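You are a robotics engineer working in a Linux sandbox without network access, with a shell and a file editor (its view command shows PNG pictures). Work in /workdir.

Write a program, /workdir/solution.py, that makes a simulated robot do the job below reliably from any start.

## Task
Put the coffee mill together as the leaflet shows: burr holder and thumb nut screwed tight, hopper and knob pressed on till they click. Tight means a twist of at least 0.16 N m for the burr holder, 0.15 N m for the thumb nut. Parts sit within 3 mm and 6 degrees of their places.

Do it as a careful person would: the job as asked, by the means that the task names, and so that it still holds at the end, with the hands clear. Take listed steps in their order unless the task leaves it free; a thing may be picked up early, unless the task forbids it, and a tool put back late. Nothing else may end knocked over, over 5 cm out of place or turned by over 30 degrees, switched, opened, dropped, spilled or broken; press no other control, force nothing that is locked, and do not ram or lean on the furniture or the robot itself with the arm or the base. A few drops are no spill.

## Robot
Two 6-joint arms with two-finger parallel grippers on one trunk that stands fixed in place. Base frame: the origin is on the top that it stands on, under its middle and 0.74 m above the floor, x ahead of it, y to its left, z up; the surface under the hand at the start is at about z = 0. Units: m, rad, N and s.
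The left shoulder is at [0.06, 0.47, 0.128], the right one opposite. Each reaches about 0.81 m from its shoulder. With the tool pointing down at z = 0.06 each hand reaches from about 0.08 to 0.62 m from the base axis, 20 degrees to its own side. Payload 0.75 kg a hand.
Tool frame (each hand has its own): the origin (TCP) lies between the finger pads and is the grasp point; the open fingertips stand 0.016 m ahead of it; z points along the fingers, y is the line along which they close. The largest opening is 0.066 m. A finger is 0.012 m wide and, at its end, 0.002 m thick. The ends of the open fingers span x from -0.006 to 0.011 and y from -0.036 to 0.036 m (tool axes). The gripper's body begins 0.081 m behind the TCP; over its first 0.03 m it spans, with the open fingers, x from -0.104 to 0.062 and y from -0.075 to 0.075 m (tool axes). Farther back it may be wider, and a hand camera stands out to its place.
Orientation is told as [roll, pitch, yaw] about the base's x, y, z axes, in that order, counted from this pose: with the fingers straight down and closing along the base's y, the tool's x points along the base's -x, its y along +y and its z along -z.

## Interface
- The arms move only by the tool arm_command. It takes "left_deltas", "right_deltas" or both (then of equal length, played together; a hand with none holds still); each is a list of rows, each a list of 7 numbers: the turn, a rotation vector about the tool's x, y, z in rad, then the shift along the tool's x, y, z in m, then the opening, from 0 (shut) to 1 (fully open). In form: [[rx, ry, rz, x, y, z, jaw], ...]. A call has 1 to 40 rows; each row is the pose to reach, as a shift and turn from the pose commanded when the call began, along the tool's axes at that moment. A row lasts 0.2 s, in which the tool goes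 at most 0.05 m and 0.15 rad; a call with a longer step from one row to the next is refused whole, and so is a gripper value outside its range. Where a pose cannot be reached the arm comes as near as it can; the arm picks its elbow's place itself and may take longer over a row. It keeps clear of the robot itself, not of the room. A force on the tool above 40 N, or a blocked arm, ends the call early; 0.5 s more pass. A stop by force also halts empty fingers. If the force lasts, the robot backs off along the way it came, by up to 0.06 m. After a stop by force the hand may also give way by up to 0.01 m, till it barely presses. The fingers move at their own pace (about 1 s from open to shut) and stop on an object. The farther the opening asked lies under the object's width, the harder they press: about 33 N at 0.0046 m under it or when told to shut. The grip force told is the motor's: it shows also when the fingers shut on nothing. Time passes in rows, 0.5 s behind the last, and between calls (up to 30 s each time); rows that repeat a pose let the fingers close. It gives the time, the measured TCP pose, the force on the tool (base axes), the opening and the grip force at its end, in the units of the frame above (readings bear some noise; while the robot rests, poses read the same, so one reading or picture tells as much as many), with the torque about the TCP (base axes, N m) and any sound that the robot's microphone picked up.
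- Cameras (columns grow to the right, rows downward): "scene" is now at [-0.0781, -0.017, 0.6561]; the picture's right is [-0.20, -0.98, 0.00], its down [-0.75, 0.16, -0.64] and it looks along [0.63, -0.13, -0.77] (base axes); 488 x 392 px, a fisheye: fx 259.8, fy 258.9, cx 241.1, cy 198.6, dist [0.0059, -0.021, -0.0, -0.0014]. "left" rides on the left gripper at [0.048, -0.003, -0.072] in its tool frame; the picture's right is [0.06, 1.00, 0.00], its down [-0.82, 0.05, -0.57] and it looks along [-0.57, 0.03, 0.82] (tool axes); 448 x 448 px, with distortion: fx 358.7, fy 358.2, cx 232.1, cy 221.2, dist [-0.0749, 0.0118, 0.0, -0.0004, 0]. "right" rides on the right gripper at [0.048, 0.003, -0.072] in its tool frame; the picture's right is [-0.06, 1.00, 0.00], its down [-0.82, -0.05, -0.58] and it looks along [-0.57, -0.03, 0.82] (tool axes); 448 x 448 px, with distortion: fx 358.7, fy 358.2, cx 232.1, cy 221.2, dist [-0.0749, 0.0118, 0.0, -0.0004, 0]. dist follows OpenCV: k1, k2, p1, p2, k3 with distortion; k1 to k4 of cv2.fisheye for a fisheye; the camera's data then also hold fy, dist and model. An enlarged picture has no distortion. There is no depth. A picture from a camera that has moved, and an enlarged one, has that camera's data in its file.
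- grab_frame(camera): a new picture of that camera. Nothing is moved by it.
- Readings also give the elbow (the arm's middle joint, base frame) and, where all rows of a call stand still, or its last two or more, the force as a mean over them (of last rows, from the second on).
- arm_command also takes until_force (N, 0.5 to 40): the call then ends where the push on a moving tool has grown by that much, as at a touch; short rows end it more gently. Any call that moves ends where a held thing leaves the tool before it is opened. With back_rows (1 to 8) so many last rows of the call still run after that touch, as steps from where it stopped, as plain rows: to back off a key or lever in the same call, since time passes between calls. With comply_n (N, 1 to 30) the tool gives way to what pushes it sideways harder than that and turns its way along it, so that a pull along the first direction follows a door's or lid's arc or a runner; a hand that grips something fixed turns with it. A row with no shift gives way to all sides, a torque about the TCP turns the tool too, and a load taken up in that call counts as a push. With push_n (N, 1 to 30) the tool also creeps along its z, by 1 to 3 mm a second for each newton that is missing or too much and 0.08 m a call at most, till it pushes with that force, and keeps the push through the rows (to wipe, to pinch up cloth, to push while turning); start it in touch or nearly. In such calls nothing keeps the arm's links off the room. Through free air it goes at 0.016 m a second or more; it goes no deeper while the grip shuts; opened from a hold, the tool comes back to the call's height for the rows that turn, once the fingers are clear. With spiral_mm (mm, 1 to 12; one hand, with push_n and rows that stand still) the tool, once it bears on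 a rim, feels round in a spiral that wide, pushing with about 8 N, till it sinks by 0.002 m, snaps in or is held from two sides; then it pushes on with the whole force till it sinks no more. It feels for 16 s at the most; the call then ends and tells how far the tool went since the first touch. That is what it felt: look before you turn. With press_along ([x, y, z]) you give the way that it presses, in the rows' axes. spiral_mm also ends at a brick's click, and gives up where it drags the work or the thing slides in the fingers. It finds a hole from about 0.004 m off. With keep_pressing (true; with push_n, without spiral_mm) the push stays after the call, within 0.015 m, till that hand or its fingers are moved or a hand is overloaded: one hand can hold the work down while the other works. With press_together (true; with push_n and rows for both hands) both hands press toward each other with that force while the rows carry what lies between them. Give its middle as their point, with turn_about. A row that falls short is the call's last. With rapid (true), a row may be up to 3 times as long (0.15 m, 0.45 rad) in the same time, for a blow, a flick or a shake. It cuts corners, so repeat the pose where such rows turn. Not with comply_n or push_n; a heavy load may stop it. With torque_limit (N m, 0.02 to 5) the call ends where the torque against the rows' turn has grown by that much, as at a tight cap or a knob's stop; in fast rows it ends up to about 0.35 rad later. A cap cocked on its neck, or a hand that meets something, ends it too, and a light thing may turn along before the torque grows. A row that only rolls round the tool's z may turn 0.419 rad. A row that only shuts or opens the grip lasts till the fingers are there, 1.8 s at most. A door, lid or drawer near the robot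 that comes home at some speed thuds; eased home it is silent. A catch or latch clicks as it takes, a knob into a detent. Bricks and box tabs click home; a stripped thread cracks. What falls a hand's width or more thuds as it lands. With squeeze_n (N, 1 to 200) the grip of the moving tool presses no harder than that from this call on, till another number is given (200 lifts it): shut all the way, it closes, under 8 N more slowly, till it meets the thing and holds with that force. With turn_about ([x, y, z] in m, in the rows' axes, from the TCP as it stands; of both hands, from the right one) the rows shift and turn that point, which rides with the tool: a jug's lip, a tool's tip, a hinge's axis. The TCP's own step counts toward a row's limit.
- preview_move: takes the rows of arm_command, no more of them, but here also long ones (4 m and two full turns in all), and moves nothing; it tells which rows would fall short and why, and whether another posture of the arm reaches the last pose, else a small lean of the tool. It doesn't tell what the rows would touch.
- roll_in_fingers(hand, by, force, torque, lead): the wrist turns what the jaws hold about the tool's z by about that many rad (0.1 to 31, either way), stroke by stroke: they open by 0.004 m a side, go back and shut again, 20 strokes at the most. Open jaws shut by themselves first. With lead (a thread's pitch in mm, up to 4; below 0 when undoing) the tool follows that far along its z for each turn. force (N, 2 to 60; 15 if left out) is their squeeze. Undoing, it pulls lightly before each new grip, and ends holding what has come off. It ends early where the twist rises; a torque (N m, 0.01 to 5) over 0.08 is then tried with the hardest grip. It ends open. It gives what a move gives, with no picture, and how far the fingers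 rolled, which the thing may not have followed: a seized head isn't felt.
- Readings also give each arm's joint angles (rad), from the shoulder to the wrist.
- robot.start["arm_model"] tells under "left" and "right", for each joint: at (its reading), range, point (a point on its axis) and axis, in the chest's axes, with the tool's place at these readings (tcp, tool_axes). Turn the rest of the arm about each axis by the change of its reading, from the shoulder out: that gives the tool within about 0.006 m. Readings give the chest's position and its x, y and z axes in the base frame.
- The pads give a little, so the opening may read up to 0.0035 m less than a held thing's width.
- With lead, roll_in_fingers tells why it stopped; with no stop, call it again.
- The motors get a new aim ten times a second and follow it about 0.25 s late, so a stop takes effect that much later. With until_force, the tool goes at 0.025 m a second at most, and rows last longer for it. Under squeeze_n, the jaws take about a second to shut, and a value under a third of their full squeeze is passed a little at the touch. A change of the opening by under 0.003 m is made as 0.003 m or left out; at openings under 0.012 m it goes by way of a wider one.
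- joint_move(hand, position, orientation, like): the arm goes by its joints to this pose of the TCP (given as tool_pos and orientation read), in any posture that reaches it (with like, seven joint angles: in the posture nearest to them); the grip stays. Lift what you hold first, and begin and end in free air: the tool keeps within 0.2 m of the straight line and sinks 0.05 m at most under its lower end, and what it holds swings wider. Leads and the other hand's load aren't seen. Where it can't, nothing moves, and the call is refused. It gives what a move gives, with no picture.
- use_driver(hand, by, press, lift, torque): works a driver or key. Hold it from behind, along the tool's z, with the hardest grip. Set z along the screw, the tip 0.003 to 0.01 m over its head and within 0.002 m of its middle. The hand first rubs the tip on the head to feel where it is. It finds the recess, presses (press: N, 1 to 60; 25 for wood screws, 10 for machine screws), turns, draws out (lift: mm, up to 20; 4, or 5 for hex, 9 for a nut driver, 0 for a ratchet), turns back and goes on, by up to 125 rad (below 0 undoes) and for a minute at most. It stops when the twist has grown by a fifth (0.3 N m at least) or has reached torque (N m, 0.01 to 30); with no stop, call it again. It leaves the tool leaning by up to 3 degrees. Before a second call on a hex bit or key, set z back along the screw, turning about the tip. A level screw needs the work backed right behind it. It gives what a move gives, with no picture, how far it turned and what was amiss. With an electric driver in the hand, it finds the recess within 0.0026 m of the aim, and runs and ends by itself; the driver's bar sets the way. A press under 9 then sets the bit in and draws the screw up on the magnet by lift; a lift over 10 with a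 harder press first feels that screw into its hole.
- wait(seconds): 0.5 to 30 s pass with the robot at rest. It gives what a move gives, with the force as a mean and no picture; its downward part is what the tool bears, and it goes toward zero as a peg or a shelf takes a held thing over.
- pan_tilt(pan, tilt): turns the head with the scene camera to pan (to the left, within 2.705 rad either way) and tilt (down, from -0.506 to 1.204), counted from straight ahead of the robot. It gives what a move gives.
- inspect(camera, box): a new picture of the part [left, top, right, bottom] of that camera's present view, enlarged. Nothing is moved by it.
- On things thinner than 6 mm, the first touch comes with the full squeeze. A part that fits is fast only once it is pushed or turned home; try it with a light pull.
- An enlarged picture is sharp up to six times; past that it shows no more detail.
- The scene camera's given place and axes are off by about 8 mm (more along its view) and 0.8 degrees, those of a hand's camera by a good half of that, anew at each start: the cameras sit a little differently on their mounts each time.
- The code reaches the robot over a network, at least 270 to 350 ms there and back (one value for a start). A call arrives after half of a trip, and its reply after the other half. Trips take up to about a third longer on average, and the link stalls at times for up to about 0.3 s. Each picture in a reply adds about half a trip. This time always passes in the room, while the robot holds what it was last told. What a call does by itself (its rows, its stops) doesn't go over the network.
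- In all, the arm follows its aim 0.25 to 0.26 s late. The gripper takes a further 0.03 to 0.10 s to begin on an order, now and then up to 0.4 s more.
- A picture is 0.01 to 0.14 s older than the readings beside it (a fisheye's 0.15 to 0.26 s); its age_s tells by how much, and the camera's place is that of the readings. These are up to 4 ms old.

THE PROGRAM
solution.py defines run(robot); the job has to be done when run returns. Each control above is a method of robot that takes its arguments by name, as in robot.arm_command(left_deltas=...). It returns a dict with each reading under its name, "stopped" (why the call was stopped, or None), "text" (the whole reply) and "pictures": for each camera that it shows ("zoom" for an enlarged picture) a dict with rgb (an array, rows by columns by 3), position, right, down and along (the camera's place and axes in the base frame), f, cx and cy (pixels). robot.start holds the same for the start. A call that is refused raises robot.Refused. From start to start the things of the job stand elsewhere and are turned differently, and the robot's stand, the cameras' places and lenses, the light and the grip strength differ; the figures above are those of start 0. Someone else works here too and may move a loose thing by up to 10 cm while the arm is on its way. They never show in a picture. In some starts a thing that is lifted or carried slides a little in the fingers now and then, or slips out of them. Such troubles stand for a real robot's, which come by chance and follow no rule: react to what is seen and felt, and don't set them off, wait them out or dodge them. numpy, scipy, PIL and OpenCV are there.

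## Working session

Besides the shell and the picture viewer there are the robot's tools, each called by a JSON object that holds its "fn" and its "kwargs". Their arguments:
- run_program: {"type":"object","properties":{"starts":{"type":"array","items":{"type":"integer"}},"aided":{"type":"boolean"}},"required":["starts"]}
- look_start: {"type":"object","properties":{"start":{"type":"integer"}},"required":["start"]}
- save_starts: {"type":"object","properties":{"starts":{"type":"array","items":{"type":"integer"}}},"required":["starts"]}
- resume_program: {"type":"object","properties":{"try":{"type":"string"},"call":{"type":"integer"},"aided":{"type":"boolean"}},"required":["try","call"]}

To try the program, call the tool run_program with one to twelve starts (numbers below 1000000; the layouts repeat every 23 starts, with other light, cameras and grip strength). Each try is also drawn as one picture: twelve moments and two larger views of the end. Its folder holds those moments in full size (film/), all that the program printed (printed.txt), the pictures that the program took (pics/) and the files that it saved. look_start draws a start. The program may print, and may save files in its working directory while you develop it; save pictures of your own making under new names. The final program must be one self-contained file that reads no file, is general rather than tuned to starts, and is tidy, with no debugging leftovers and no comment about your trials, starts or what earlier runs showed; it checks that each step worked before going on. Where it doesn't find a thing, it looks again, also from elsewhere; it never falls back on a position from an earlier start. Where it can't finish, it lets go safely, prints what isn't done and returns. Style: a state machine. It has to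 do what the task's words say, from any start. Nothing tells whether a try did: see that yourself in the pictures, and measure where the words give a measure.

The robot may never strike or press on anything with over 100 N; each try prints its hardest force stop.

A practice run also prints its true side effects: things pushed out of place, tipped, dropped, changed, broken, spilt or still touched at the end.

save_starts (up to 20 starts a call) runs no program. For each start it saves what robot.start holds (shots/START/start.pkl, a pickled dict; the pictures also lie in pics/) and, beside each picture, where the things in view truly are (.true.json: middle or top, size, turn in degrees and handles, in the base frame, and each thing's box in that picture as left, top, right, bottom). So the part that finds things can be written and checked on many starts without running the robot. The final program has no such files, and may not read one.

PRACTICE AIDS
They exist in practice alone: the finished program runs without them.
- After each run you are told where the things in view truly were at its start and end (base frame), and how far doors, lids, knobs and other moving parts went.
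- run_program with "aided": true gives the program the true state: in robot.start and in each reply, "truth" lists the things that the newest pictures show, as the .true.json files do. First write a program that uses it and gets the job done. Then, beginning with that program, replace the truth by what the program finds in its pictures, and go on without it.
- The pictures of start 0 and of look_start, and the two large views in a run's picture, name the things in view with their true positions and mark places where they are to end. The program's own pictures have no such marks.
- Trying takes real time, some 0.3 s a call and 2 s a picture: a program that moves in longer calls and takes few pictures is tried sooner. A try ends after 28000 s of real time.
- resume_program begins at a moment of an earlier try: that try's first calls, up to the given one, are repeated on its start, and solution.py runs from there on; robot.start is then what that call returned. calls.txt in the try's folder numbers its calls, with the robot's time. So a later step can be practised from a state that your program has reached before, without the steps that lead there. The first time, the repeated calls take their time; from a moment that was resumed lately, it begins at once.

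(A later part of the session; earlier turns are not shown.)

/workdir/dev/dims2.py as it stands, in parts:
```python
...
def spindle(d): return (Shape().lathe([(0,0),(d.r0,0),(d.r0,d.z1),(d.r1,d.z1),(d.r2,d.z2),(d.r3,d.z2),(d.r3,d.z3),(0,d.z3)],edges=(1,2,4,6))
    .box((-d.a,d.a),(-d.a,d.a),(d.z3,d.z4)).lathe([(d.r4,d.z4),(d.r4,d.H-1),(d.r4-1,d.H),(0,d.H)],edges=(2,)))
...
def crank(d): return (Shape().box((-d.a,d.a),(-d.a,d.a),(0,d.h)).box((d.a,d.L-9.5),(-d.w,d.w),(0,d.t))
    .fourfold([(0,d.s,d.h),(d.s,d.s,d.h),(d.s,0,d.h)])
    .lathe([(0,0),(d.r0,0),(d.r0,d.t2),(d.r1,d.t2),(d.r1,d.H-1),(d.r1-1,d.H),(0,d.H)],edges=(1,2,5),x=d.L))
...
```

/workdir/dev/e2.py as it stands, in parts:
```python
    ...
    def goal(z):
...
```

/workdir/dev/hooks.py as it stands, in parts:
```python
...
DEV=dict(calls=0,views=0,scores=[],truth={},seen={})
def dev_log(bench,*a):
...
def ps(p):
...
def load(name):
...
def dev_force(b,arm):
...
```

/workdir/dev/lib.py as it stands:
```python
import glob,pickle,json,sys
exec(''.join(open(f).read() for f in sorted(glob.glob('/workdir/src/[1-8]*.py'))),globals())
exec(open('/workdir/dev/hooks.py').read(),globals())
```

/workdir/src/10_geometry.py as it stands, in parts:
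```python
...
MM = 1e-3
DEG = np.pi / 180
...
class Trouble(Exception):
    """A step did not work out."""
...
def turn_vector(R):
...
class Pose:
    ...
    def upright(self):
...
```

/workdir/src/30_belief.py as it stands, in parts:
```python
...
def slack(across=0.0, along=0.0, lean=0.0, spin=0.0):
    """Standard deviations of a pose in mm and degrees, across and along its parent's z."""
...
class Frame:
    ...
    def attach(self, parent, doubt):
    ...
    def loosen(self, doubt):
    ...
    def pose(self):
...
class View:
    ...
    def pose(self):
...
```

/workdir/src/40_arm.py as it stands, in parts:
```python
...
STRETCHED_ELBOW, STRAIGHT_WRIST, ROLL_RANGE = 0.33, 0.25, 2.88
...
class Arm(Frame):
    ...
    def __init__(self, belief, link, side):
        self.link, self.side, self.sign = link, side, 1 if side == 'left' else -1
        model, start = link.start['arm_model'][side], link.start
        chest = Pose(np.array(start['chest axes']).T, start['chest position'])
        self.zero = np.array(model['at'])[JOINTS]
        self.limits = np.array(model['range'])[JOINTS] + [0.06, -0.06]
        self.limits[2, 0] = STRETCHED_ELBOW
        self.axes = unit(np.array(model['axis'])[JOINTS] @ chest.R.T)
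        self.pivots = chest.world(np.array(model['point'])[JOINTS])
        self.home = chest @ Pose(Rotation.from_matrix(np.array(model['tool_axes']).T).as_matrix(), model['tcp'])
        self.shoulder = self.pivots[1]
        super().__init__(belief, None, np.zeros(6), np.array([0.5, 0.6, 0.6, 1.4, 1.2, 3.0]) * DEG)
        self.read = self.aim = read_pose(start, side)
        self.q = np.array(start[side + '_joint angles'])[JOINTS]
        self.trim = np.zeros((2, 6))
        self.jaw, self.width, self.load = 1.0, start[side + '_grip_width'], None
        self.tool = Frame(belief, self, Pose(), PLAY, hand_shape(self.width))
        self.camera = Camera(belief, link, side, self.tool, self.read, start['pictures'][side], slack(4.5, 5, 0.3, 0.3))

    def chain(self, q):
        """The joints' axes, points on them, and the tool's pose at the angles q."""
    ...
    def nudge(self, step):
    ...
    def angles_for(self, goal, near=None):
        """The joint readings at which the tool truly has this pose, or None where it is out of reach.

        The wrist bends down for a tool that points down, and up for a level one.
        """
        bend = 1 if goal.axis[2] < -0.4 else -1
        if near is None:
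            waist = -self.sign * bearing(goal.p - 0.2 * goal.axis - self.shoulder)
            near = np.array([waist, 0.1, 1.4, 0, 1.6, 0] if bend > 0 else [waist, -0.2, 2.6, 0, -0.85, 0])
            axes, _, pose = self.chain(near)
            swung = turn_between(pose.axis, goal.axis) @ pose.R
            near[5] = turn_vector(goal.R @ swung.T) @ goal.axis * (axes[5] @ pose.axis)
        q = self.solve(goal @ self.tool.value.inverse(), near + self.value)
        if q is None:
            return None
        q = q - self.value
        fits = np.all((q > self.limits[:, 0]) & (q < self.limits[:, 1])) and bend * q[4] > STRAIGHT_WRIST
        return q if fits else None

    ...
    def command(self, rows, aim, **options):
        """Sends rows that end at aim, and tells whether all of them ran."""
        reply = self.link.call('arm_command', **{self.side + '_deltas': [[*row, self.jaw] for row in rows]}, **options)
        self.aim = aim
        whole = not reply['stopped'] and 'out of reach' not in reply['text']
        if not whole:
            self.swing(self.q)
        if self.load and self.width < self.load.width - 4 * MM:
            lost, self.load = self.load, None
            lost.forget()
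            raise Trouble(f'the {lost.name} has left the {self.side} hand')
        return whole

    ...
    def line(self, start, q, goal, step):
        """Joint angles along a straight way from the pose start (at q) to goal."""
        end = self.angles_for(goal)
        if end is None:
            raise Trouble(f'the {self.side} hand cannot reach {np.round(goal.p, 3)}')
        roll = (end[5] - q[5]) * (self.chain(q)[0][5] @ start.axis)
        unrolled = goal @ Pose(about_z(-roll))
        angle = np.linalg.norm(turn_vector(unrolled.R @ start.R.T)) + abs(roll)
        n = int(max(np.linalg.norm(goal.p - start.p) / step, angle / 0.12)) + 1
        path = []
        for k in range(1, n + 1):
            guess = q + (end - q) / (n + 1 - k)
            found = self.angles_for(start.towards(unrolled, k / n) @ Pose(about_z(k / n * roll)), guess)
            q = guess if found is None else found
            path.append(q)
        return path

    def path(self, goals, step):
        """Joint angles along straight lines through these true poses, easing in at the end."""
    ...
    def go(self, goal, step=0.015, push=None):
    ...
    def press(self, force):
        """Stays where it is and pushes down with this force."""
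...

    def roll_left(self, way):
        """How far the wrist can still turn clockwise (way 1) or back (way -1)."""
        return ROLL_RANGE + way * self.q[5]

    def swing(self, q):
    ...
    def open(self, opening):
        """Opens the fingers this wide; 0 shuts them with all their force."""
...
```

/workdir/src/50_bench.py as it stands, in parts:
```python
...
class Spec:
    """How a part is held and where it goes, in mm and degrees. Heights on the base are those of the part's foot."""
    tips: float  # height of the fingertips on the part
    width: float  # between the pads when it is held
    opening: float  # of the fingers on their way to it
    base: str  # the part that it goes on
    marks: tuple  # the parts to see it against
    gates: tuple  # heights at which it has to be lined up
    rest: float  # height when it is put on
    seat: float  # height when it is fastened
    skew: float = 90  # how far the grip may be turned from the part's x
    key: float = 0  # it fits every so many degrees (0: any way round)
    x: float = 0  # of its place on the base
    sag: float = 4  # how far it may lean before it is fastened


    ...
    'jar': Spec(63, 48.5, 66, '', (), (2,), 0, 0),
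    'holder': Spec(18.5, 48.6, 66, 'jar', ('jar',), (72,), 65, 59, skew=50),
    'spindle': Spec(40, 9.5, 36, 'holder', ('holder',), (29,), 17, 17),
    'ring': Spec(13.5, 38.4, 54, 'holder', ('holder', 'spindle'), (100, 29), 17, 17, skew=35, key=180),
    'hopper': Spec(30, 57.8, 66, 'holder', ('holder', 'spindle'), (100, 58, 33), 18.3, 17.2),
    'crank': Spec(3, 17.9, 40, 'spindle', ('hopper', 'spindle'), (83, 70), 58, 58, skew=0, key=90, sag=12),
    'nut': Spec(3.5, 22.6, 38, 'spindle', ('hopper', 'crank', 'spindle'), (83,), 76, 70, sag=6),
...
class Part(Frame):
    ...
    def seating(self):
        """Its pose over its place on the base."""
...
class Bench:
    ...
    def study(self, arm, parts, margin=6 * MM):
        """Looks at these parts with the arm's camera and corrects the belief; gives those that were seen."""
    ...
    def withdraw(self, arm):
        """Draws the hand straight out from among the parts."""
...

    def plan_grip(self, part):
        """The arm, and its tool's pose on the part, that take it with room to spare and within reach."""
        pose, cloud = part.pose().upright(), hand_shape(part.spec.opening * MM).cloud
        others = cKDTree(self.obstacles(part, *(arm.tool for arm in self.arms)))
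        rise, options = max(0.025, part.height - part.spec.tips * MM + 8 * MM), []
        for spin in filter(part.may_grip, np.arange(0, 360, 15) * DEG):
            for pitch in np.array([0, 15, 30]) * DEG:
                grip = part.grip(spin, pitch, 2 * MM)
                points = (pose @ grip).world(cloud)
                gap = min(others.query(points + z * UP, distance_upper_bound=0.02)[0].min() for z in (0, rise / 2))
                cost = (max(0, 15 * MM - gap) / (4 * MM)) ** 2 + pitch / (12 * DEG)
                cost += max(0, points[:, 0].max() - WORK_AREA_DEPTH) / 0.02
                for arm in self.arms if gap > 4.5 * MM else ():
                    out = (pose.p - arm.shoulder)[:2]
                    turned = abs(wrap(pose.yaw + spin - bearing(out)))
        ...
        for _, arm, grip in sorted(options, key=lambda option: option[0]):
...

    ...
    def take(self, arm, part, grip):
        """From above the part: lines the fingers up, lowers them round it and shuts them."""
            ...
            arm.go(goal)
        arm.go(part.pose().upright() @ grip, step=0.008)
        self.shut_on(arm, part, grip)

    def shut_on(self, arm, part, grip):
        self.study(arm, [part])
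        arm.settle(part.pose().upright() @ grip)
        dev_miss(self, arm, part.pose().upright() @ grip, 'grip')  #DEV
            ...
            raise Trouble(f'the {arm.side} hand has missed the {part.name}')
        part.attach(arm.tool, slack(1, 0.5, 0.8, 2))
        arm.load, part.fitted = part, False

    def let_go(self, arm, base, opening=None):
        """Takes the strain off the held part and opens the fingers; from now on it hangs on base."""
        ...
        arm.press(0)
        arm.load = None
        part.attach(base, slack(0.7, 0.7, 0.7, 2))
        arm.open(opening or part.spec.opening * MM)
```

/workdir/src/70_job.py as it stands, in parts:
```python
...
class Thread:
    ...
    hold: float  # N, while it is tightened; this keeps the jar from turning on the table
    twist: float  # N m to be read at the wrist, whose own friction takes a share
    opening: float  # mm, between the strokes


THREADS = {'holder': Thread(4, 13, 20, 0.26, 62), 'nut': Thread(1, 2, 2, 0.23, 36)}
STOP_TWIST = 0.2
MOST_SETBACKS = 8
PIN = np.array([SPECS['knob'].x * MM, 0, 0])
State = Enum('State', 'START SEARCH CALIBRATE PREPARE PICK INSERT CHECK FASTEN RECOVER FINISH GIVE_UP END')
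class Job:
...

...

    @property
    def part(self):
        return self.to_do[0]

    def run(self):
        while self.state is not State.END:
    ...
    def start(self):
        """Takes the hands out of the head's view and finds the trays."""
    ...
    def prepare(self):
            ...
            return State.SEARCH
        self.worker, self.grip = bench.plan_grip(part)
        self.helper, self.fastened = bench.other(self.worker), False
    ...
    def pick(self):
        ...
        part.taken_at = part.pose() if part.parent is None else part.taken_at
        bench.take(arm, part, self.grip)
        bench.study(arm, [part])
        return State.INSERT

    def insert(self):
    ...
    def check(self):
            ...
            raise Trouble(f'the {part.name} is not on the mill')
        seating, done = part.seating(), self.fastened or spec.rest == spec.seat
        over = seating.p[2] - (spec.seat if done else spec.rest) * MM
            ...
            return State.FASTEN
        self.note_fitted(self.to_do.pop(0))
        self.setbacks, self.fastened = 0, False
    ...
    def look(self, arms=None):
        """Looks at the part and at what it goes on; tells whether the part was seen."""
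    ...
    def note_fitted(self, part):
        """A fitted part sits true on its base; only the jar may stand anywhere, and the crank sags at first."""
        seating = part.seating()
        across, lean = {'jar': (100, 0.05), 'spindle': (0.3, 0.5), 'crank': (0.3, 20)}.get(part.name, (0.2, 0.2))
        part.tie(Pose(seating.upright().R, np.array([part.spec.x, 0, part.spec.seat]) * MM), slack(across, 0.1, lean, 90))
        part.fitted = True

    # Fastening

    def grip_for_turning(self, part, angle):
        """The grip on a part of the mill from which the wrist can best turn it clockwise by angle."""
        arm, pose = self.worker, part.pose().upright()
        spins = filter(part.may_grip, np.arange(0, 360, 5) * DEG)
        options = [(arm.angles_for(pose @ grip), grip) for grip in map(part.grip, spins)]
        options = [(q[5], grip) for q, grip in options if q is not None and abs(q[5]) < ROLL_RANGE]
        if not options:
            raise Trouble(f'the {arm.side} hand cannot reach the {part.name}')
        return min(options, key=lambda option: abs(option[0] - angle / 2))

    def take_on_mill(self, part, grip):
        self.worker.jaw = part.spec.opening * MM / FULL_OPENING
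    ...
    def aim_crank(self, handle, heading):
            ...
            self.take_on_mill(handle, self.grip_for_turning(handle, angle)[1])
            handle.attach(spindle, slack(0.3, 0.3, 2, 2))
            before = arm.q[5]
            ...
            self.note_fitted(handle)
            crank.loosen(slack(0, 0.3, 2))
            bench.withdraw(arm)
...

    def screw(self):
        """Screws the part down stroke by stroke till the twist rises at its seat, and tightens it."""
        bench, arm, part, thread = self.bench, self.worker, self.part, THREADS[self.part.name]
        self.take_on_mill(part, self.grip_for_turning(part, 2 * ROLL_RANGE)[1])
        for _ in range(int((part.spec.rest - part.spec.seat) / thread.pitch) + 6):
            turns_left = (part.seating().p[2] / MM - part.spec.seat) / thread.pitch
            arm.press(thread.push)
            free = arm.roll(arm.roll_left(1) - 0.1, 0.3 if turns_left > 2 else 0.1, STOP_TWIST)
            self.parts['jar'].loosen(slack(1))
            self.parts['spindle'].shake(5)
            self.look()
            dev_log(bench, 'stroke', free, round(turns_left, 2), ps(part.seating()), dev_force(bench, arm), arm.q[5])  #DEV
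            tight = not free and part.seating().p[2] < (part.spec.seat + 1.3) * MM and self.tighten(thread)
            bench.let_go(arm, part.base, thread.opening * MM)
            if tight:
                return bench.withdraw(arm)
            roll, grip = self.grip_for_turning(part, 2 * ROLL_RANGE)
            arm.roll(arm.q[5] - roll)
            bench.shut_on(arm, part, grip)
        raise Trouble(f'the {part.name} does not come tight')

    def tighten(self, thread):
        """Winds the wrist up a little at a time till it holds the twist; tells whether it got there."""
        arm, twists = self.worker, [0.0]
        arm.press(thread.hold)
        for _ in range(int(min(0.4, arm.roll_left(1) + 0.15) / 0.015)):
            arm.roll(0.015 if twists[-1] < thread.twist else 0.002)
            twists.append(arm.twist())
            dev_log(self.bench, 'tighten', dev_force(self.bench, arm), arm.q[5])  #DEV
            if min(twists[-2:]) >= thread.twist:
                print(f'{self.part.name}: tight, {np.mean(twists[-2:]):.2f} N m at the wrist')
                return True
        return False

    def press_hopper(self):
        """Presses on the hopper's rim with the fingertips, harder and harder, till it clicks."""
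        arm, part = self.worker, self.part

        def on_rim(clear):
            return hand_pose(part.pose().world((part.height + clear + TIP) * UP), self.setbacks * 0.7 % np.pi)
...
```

```bash
cd /workdir; dev/l 028_start13 'travel' 130 | awk '/^\[8[6-9]|^\[9[0-6]/' | grep -v tighten | cut -c1-110 | head -70; cat > /tmp/t.py <<'E'
exec(open('/workdir/dev/lib.py').read())
for f in sorted(glob.glob('runs/028_start13/views/*.pkl')):
    n=int(os.path.basename(f)[1:4])
    if 'nut' in f and n>170:
        b,v,_,T=load(f)
        t=T.get('nut')
        if t: print(os.path.basename(f)[:6],t['foot_top_z'],t['centre'],t['tilt'],t['yaw'],'| bel',np.round(b.parts['nut'].pose().p*1000,1),'sp',ps(b.parts['spindle'].value))
E
python3 /tmp/t.py | tail -42
```

```text
[863 1661.2] v207_r hopper:0.74 crank:0.80 spindle:0.00 spindle:0.00 nut:0.89
[864 1661.2] v208_l hopper:0.87 crank:0.84 spindle:0.00 spindle:0.00 nut:0.79
[864 1661.2] stroke True 0.9 [0.2, 0.2, 70.2] lean [0.8, 0.4] yaw -23.2 F [-0.7, 5.8, -0.5] T [-0.14, 0.02, 0.
[869 1672.8] v209_l nut:0.83
[870 1675.3] miss grip left [0.03 0.41 0.56] [-0.13 0.03 -0.09] F [0.2, -1.5, 0.2] T [0.0, -0.05, 0.04]
[871 1676.8] width nut 0.0227 30.6
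[873] stopped: stopped in row 5 (left hand): the torque grew by the amount asked; the commanded pose is now th
[875 1682.5] v210_r hopper:0.96 crank:0.77 spindle:0.00 spindle:0.00 nut:0.67 nut:0.74
[876 1682.5] v211_l hopper:0.74 crank:0.68 crank:0.81 spindle:0.00 spindle:0.00 nut:0.83
[876 1682.5] stroke False 0.08 [0.3, -0.2, 72.5] lean [1.1, -0.4] yaw -42.9 F [-0.4, 4.0, -0.4] T [-0.12, -0.1
[880 1691.4] v212_l nut:0.80
[882 1695.7] miss grip left [-0.26 0.21 0.56] [-0.04 -0.18 -0.18] F [-0.3, 1.1, -2.4] T [-0.11, -0.08, 0.01]
[883 1697.4] width nut 0.023 31.3
[885] stopped: stopped in row 5 (left hand): the torque grew by the amount asked; the commanded pose is now th
[887 1702.6] v213_r hopper:0.98 crank:0.33 crank:0.35 spindle:0.00 spindle:0.00 nut:0.50 nut:0.55
[888 1702.6] v214_l hopper:0.91 crank:0.88 spindle:0.00 spindle:0.00 nut:0.70
[888 1702.6] stroke False 3.11 [-0.1, 1.2, 73.2] lean [-0.0, -3.4] yaw -95.7 F [-0.9, 6.0, 1.0] T [-0.12, -0.0
[892 1713.7] v215_l nut:0.64 nut:0.79
[895 1721.0] miss grip left [-0.3 -0.93 0.3 ] [ 0.03 0.13 -0.25] F [0.4, -0.4, 0.5] T [0.04, -0.01, 0.0]
[896 1722.7] width nut 0.023 31.0
[898] stopped: stopped in row 4 (left hand): the torque grew by the amount asked; the commanded pose is now th
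[900 1727.4] v216_r hopper:0.90 crank:0.76 spindle:0.00 spindle:0.00 nut:0.79
[901 1727.4] v217_l hopper:0.59 hopper:0.88 crank:0.80 spindle:0.00 spindle:0.00 nut:0.80
[901 1727.4] stroke False 2.47 [1.5, -0.8, 68.5] lean [1.5, -2.4] yaw -130.0 F [-0.8, 0.5, 0.3] T [-0.13, -0.0
[932 1772.9] v218_l nut:0.89
[935 1778.9] miss grip left [ 0.09 0.85 -0.56] [0.23 0.03 0.19] F [-2.4, 4.1, -2.7] T [-0.14, -0.04, 0.01]
[936 1780.5] width nut 0.0227 31.3
[938] stopped: stopped in row 3 (left hand): the torque grew by the amount asked; the commanded pose is now th
[940 1785.0] v219_r hopper:0.98 crank:0.34 crank:0.42 spindle:0.00 spindle:0.00 nut:0.56 nut:0.19
[941 1785.0] v220_l hopper:0.78 crank:0.40 crank:0.65 spindle:0.00 spindle:0.00 nut:0.81
[941 1785.0] stroke False -1.37 [1.7, -0.5, 69.7] lean [1.2, -1.2] yaw -142.6 F [-0.7, 1.7, -0.6] T [-0.01, -0
[960 1826.5] STATE CHECK nut left cpu 312
[961 1826.5] v221_r hopper:0.91 crank:0.58 crank:0.73 spindle:0.00 spindle:0.00 nut:0.86
[962 1826.5] v222_l hopper:0.93 crank:0.79 spindle:0.00 spindle:0.00 nut:0.78
[962 1826.5] SEATING nut True [1.6, -1.4, 70.7] lean [1.2, -1.1] yaw -148.3
[962 1826.5] STATE PREPARE knob left cpu 318
[966 1843.8] v223_l nut:0.85
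[968 1846.9] v224_l nut:0.80
v182_r [0.152, 0.171] [0.151, -0.003, 0.162] 2 138.0 | bel [150.6  -3.3 152.2] sp [1.2, -0.6, 17.1] lean [-2.2, 0.4] yaw 9.6
v183_l [0.152, 0.171] [0.151, -0.003, 0.162] 2 138.0 | bel [150.6  -3.4 152.1] sp [1.3, -0.6, 17.1] lean [-2.4, 0.3] yaw 9.3
v187_l [0.152, 0.171] [0.151, -0.003, 0.162] 2 138.0 | bel [151.3  -2.9 152.1] sp [1.2, -0.6, 17.1] lean [-2.2, 0.0] yaw 10.0
v188_l [0.152, 0.171] [0.151, -0.003, 0.162] 2 138.0 | bel [151.4  -2.8 152. ] sp [1.2, -0.6, 17.1] lean [-2.2, 0.0] yaw 10.0
v189_r [0.152, 0.17] [0.152, -0.003, 0.161] 0 176.0 | bel [152.1  -2.6 151.7] sp [1.2, -0.6, 17.1] lean [-1.7, -0.6] yaw 6.1
v190_l [0.152, 0.17] [0.152, -0.003, 0.161] 0 176.0 | bel [152.3  -2.4 151.7] sp [1.3, -0.6, 17.1] lean [-1.3, -0.3] yaw 5.2
v191_l [0.151, 0.17] [0.152, -0.004, 0.161] 2 179.0 | bel [152.   -2.9 151.4] sp [1.4, -0.6, 17.1] lean [-1.5, -0.3] yaw 5.2
v192_r [0.151, 0.169] [0.152, -0.003, 0.16] 0 -142.0 | bel [152.2  -3.  150.9] sp [1.3, -0.6, 17.1] lean [0.4, -0.0] yaw 5.5
v193_l [0.151, 0.169] [0.152, -0.003, 0.16] 0 -142.0 | bel [152.4  -3.  151.6] sp [0.9, -0.6, 17.1] lean [-1.4, -0.3] yaw 8.5
v194_l [0.15, 0.169] [0.151, -0.004, 0.16] 2 -139.0 | bel [151.7  -3.5 151.1] sp [1.1, -0.6, 17.1] lean [-1.8, -0.3] yaw 8.3
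v195_r [0.15, 0.168] [0.152, -0.003, 0.159] 0 -98.0 | bel [152.2  -3.  149.8] sp [1.1, -0.7, 17.1] lean [-1.7, -0.4] yaw 10.0
v196_l [0.15, 0.168] [0.152, -0.003, 0.159] 0 -98.0 | bel [152.3  -2.9 149.8] sp [1.1, -0.6, 17.1] lean [-1.7, -0.4] yaw 9.9
v197_l [0.15, 0.168] [0.152, -0.003, 0.159] 0 -95.0 | bel [152.3  -2.9 149.7] sp [1.0, -0.8, 17.1] lean [-1.7, -0.2] yaw 10.3
v198_r [0.149, 0.167] [0.153, -0.003, 0.158] 0 -56.0 | bel [153.   -3.1 148.5] sp [1.1, -0.8, 17.1] lean [-2.1, -0.6] yaw 10.0
v199_l [0.149, 0.167] [0.153, -0.003, 0.158] 0 -56.0 | bel [152.9  -2.7 148.8] sp [1.3, -0.7, 17.1] lean [-1.7, -0.6] yaw 10.2
v200_l [0.149, 0.167] [0.152, -0.004, 0.158] 1 -53.0 | bel [152.7  -3.  148.6] sp [1.3, -0.7, 17.1] lean [-1.8, -0.5] yaw 10.3
v201_r [0.148, 0.166] [0.153, -0.003, 0.157] 0 -13.0 | bel [153.3  -3.2 147.7] sp [1.3, -0.7, 17.1] lean [-2.2, -0.7] yaw 10.3
v202_l [0.148, 0.166] [0.153, -0.003, 0.157] 0 -13.0 | bel [153.4  -2.5 148. ] sp [1.5, -0.7, 17.1] lean [-1.8, -0.6] yaw 10.1
v203_l [0.148, 0.166] [0.152, -0.004, 0.157] 1 -11.0 | bel [152.9  -3.1 147.7] sp [1.6, -0.8, 17.1] lean [-2.0, -0.5] yaw 10.5
v204_r [0.147, 0.165] [0.153, -0.003, 0.156] 0 30.0 | bel [152.7  -3.2 146.6] sp [1.5, -0.8, 17.1] lean [-0.5, 0.4] yaw 10.3
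v205_l [0.147, 0.165] [0.153, -0.003, 0.156] 0 30.0 | bel [152.9  -2.7 146.8] sp [1.3, -0.8, 17.1] lean [-1.8, -0.0] yaw 12.4
v206_l [0.147, 0.165] [0.153, -0.004, 0.156] 1 33.0 | bel [152.9  -3.2 146.9] sp [1.1, -0.9, 17.1] lean [-1.7, 0.0] yaw 12.6
v207_r [0.147, 0.165] [0.154, -0.003, 0.156] 0 74.0 | bel [154.3  -3.3 146.1] sp [1.1, -0.9, 17.1] lean [-1.2, -0.3] yaw 8.6
v208_l [0.146, 0.165] [0.154, -0.003, 0.156] 0 73.0 | bel [154.5  -3.  146.3] sp [1.1, -0.9, 17.1] lean [-1.2, -0.3] yaw 8.7
v209_l [0.146, 0.165] [0.153, -0.004, 0.155] 1 74.0 | bel [153.8  -3.4 146.1] sp [1.1, -0.8, 17.1] lean [-1.4, -0.3] yaw 8.9
v210_r [0.146, 0.165] [0.154, -0.005, 0.156] 2 68.0 | bel [154.4  -2.5 147. ] sp [1.1, -0.7, 17.1] lean [-1.6, -0.2] yaw 10.3
v211_l [0.147, 0.165] [0.154, -0.005, 0.156] 2 68.0 | bel [153.9  -3.4 148.5] sp [1.0, -0.7, 17.1] lean [-1.7, 0.2] yaw 9.6
v212_l [0.146, 0.165] [0.152, -0.005, 0.156] 2 69.0 | bel [152.9  -4.6 149.1] sp [1.0, -0.7, 17.1] lean [-1.9, 0.4] yaw 9.2
v213_r [0.146, 0.165] [0.152, -0.004, 0.156] 2 46.0 | bel [150.5  -4.2 151.9] sp [0.8, -0.7, 17.1] lean [-2.1, 0.4] yaw 9.9
v214_l [0.147, 0.166] [0.152, -0.005, 0.157] 2 46.0 | bel [151.3  -4.3 149.1] sp [0.7, -0.7, 17.1] lean [-2.4, 0.6] yaw 16.1
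v215_l [0.146, 0.165] [0.153, -0.005, 0.156] 2 46.0 | bel [153.   -4.3 148.4] sp [0.7, -0.8, 17.1] lean [-2.3, 0.6] yaw 16.3
v216_r [0.146, 0.165] [0.151, -0.006, 0.156] 2 51.0 | bel [154.2  -2.9 146. ] sp [0.8, -0.9, 17.1] lean [-3.0, 0.7] yaw 19.9
v217_l [0.146, 0.165] [0.151, -0.006, 0.156] 2 51.0 | bel [153.4  -4.3 144.5] sp [0.9, -0.9, 17.1] lean [-2.7, 0.7] yaw 20.1
v218_l [0.146, 0.165] [0.153, -0.006, 0.156] 2 36.0 | bel [153.6  -4.5 144.7] sp [0.9, -1.0, 17.1] lean [-2.9, 0.8] yaw 20.1
v219_r [0.146, 0.165] [0.154, -0.005, 0.156] 2 36.0 | bel [154.9  -4.  145.5] sp [0.8, -0.9, 17.1] lean [-3.0, 0.8] yaw 21.7
v220_l [0.146, 0.165] [0.154, -0.006, 0.156] 2 36.0 | bel [154.6  -4.1 145.7] sp [0.8, -0.9, 17.1] lean [-2.8, 0.5] yaw 14.7
v221_r [0.146, 0.165] [0.154, -0.005, 0.155] 2 33.0 | bel [154.9  -2.  146.6] sp [0.9, -0.9, 17.1] lean [-3.2, 1.7] yaw 15.8
v222_l [0.146, 0.165] [0.154, -0.005, 0.155] 2 33.0 | bel [154.4  -4.3 146.8] sp [0.6, -1.1, 17.1] lean [-3.6, 1.2] yaw 14.5
v223_l [0.146, 0.165] [0.154, -0.005, 0.155] 2 33.0 | bel [154.2  -4.7 146. ] sp [0.8, -1.2, 17.1] lean [-2.3, 0.7] yaw 15.2
v224_l [0.146, 0.165] [0.154, -0.005, 0.155] 2 33.0 | bel [154.3  -4.6 146. ] sp [0.8, -1.2, 17.1] lean [-2.3, 0.6] yaw 15.2
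v248_r [0.146, 0.165] [0.153, -0.005, 0.155] 1 149.0 | bel [154.   -4.3 146.1] sp [0.5, -1.2, 17.1] lean [0.1, -0.4] yaw 134.1
v249_l [0.146, 0.165] [0.153, -0.005, 0.155] 1 149.0 | bel [154.   -5.2 146.1] sp [0.5, -1.0, 17.1] lean [0.2, -0.4] yaw 134.7
```

```bash
cd /workdir; for d in runs/027* runs/028*; do echo $d $(ls $d/views | grep '_s_' | cut -c1-4 | tr '\n' ' '); done; python3 dev/show.py 400 4 028_start0:2r 028_start0:3r 028_start0:1r 028_start13:2r 028_start13:3r 028_start9:2r 028_start9:3r 028_start6:2r
```

```text
runs/027_start6
runs/027_start8 v001 v002 v003
runs/028_start0 v001 v002 v003
runs/028_start13 v001 v002 v003
runs/028_start2 v001 v002 v003 v206 v207
runs/028_start6 v001 v002 v003 v107 v108
runs/028_start8 v001 v002 v003
runs/028_start9 v001 v002 v003 v123 v124 v151 v152ls: cannot access 'runs/027_start6/views': No such file or directory
```

View /tmp/m.png

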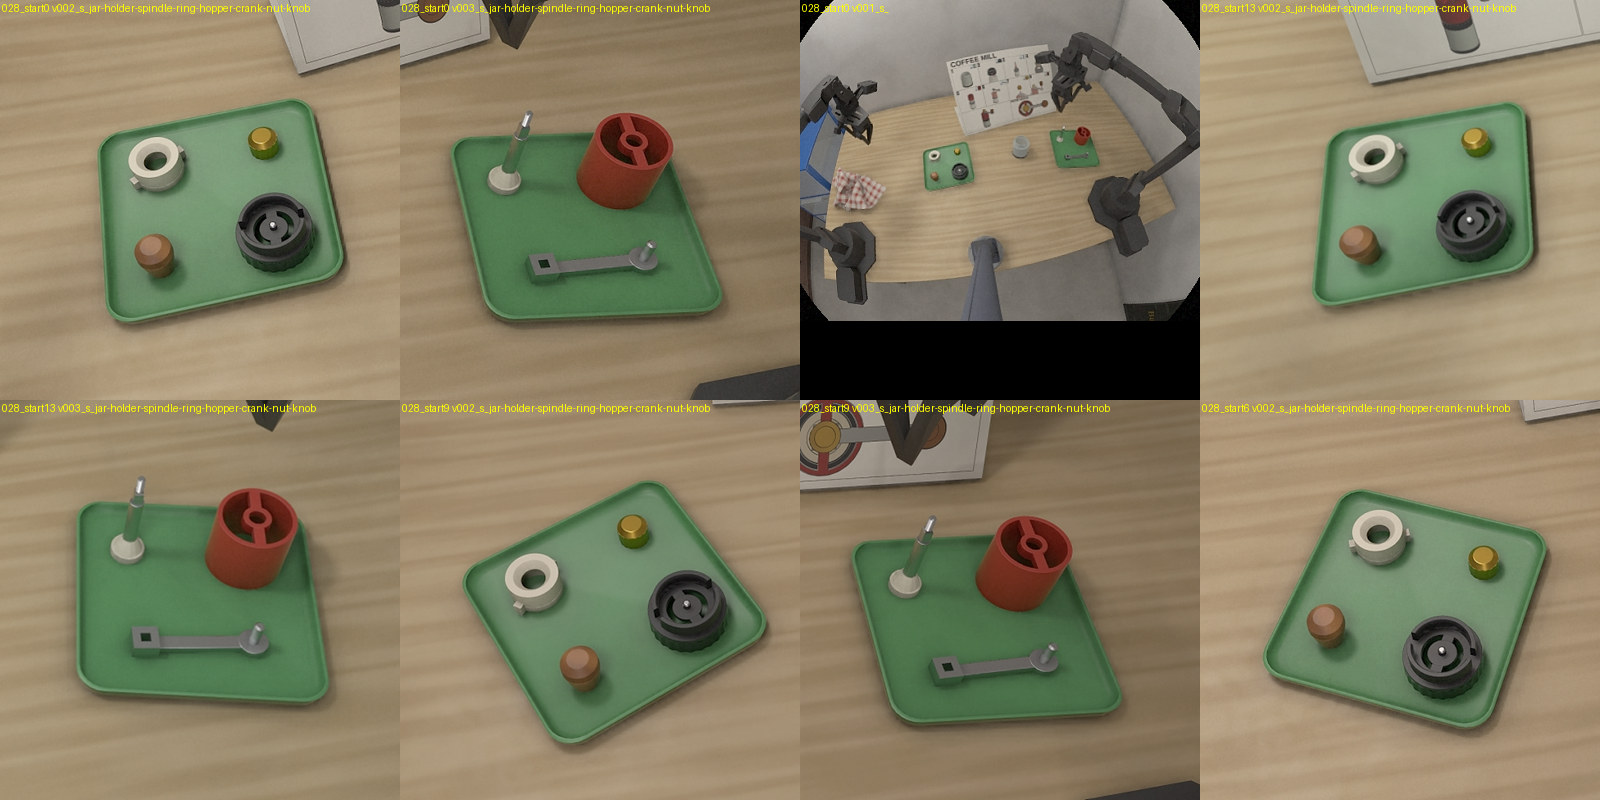

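```bash
cd /workdir; cp -r src src_028; python3 - <<'E'
import re
def sub(f,a,b,n=1):
    s=open(f).read(); assert s.count(a)>=1,(f,a); assert n==0 or s.count(a)==n,(f,a,s.count(a)); open(f,'w').write(s.replace(a,b))
f='src/40_arm.py'
sub(f,'''        self.shoulder = self.pivots[1]
''','''        self.shoulder, self.roll_sign = self.pivots[1], np.sign(self.axes[5] @ self.home.axis)
''')
sub(f,"near[5] = turn_vector(goal.R @ swung.T) @ goal.axis * (axes[5] @ pose.axis)","near[5] = turn_vector(goal.R @ swung.T) @ goal.axis * self.roll_sign")
sub(f,"            axes, _, pose = self.chain(near)\n","            pose = self.chain(near)[2]\n")
sub(f,"roll = (end[5] - q[5]) * (self.chain(q)[0][5] @ start.axis)","roll = (end[5] - q[5]) * self.roll_sign")
sub(f,'''        whole = not reply['stopped'] and 'out of reach' not in reply['text']
''','''        behind = np.linalg.norm(turn_vector(aim.R @ self.read.R.T))
        whole = not reply['stopped'] and 'out of reach' not in reply['text'] and behind < 0.25
''')
sub(f,'''    def roll_left(self, way):
        """How far the wrist can still turn clockwise (way 1) or back (way -1)."""
        return ROLL_RANGE + way * self.q[5]
''','''    @property
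    def rolled(self):
        """How far the wrist stands turned clockwise from its middle."""
        return self.roll_sign * self.q[5]
''')
f='src/50_bench.py'
sub(f,"    key: float = 0  # it fits every so many degrees (0: any way round)\n","    key: float = 0  # it fits every so many degrees (0: any way round)\n    period: float = 0  # it looks the same every so many degrees (0: it is round)\n")
sub(f,"65, 59, skew=50)","65, 59, skew=50, period=180)")
sub(f,"(29,), 17, 17),","(29,), 17, 17, period=90),")
sub(f,"skew=35, key=180)","skew=35, key=180, period=180)")
sub(f,"skew=0, key=90, sag=12)","skew=0, key=90, period=360, sag=12)")
sub(f,'''        part.attach(arm.tool, slack(1, 0.5, 0.8, 2))
        arm.load, part.fitted = part, False
''','''        arm.load = part
''')
sub(f,'''    def shut_on(self, arm, part, grip):
        self.study(arm, [part])
        arm.settle''','''    def shut_on(self, arm, part, grip):
        arm.settle''')
sub(f,'''        arm.go(part.pose().upright() @ grip, step=0.008)
        self.shut_on''','''        arm.go(part.pose().upright() @ grip, step=0.008)
        self.study(arm, [part])
        self.shut_on''')
sub(f,'''        arm.load = None
        part.attach(base, slack(0.7, 0.7, 0.7, 2))
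''','''        arm.load = None
        if part.parent is arm.tool:
            part.attach(base, slack())
        part.loosen(slack(0.7, 0.7, 0.7, 2))
''')
sub(f,"    def plan_grip(self, part):","    def plan_grip(self, part, arms):")
sub(f,"for arm in self.arms if gap > 4.5 * MM else ():","for arm in arms if gap > 4.5 * MM else ():")
f='src/70_job.py'
sub(f,'''    twist: float  # N m to be read at the wrist, whose own friction takes a share
''','')
sub(f,"Thread(4, 13, 20, 0.26, 62), 'nut': Thread(1, 2, 2, 0.23, 36)}\nSTOP_TWIST = 0.2\n","Thread(4, 13, 26, 62), 'nut': Thread(1, 2, 2, 36)}\nSEAT_TWIST, TIGHT_TWIST = 0.18, 0.23\n")
sub(f,"bench.plan_grip(part)","bench.plan_grip(part, [self.worker] if part.parent else bench.arms)")
sub(f,'''        bench.take(arm, part, self.grip)
        bench.study(arm, [part])
''','''        bench.take(arm, part, self.grip)
        part.attach(arm.tool, slack(1, 0.5, 0.8, 2))
        bench.study(arm, [part])
''')
s=open(f).read()
a=s.index("        seating, done = part.seating(), self.fastened"); b=s.index("        self.note_fitted(self.to_do.pop(0))")
s=s[:a]+'''        seating = part.seating()
        height, aside = seating.p[2] / MM, np.linalg.norm(seating.p[:2]) / MM
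        dev_log(self.bench, 'SEATING', part.name, self.fastened, ps(seating))  #DEV
        caught = self.fastened or spec.seat < spec.rest and height < spec.rest - 2 and aside < 6
        amiss = aside > (30 if part.name == 'jar' else 2.5) or height > spec.rest + 2.5 or seating.lean > spec.sag * DEG
        if amiss and not caught:
            self.setbacks += 1
            return State.PREPARE if self.setbacks <= MOST_SETBACKS else State.GIVE_UP
        if self.fastened and height > spec.seat + 2:
            self.fastened = False
            raise Trouble(f'the {part.name} stands {height - spec.seat:.1f} mm over its seat')
        if spec.seat < spec.rest and not self.fastened:
            return State.FASTEN
'''+s[b:]
a=s.index("    def grip_for_turning"); b=s.index("    def take_on_mill")
s=s[:a]+'''    def grip_for_turning(self, part, angle):
        """The wrist's roll and the grip on a part of the mill from which it can best be turned clockwise by angle."""
        arm, pose = self.worker, part.pose().upright()
        spins = filter(part.may_grip, np.arange(0, 360, 5) * DEG)
        options = [(arm.angles_for(pose @ grip), grip) for grip in map(part.grip, spins)]
        options = [(arm.roll_sign * q[5], grip) for q, grip in options if q is not None and abs(q[5]) < ROLL_RANGE]
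        if not options:
            raise Trouble(f'the {arm.side} hand cannot reach the {part.name}')
        return min(options, key=lambda option: abs(option[0] + angle / 2))

'''+s[b:]
a=s.index("            handle.attach(spindle, slack(0.3"); b=s.index("            crank.loosen(slack(0, 0.3, 2))")
s=s[:a]+'''            before = arm.rolled
            arm.roll(np.clip(before + angle, -ROLL_RANGE, ROLL_RANGE) - before, 0.15, 0.12)
            spindle.nudge([0, 0, 0, 0, 0, before - arm.rolled])
            spindle.loosen(slack(0, 0, 1, 3))
            bench.let_go(arm, spindle)
            self.note_fitted(handle)
'''+s[b:]
a=s.index("    def screw(self):"); b=s.index("    def press_hopper")
s=s[:a]+'''    def screw(self):
        """Screws the part down stroke by stroke till the twist rises at its seat, and tightens it."""
        bench, arm, part, thread = self.bench, self.worker, self.part, THREADS[self.part.name]
        self.take_on_mill(part, self.grip_for_turning(part, 2 * ROLL_RANGE)[1])
        for _ in range(int((part.spec.rest - part.spec.seat) / thread.pitch) + 6):
            turns_left, before = (part.seating().p[2] / MM - part.spec.seat) / thread.pitch, arm.rolled
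            arm.press(thread.push)
            seated = not arm.roll(ROLL_RANGE - 0.1 - before, 0.3 if turns_left > 2 else 0.08, SEAT_TWIST)
            dev_log(bench, 'stroke', seated, round(turns_left, 2), round(arm.rolled - before, 2), dev_force(bench, arm))  #DEV
            tight = seated and self.tighten(thread)
            turned = arm.rolled - before
            part.nudge([0, 0, -np.clip(turned / (2 * np.pi), 0, max(turns_left, 0)) * thread.pitch * MM, 0, 0, -turned])
            part.loosen(slack(spin=10 if seated else 2))
            self.parts['jar'].loosen(slack(3 if seated else 1))
            self.parts['spindle'].loosen(slack(0, 0, 0.5, 6 if seated else 3))
            bench.let_go(arm, part.base, thread.opening * MM)
            if tight:
                return bench.withdraw(arm)
            roll, grip = self.grip_for_turning(part, 2 * ROLL_RANGE)
            arm.roll(roll - arm.rolled)
            if not self.look():
                raise Trouble(f'the {part.name} is not on its thread')
            dev_log(bench, 'regrip', ps(part.seating()))  #DEV
            bench.shut_on(arm, part, grip)
        raise Trouble(f'the {part.name} does not come tight')

    def tighten(self, thread):
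        """Turns on very slowly; tells whether the part has held more than the twist that makes it tight."""
        arm = self.worker
        room = min(0.6, ROLL_RANGE + 0.05 - arm.rolled)
        if room < 0.1:
            return False
        arm.press(thread.hold)
        before = arm.rolled  #DEV
        tight = not arm.roll(room, 0.02, TIGHT_TWIST)
        dev_log(self.bench, 'tighten', tight, round(arm.rolled - before, 3), dev_force(self.bench, arm))  #DEV
        return tight

'''+s[b:]
open(f,'w').write(s)
E
grep -n "fitted" src/*.py; grep -A12 -m1 "torque grew" runs/028_start13/replies.txt | cut -c1-200 | head -30
```

```text
src/50_bench.py:38:        self.name, self.spec, self.base, self.taken_at, self.fitted = name, SPECS[name], base, None, False
src/50_bench.py:54:        if self.parent is None or self.fitted and self.name == 'jar':
src/50_bench.py:56:        elif self.fitted:
src/70_job.py:169:        self.note_fitted(self.to_do.pop(0))
src/70_job.py:263:    def note_fitted(self, part):
src/70_job.py:264:        """A fitted part sits true on its base; only the jar may stand anywhere, and the crank sags at first."""
src/70_job.py:268:        part.fitted = True
src/70_job.py:300:            self.note_fitted(handle)
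stopped in row 3 (left hand): the torque grew by the amount asked; the commanded pose is now the measured one
--- 156 joint_move {'hand': 'left', 'position': [np.float64(0.15941724251701092), np.float64(0.003822588605272348), np.float64(0.10532645720571734)], 'like': [np.float64(1.3598633876950683), np.float6
t: 381.9
left_tool_pos: [0.1591, 0.0058, 0.0928]
left_orientation: [0.012, -0.019, 1.278]
left_wrist_force: [-0.2, -2.4, 0.1]
left_wrist_torque: [0.05, 0.0, 0.04]
left_grip_width: 0.0486
left_gripper_force: 30.4
left_joint angles: [1.36, 0.469, 0.0, 1.358, 0.002, 1.335, 2.635]
left_elbow: [0.1, 0.2852, 0.3691]
right_tool_pos: [0.119, -0.1667, 0.166]
right_orientation: [0.035, -0.606, 1.29]
```

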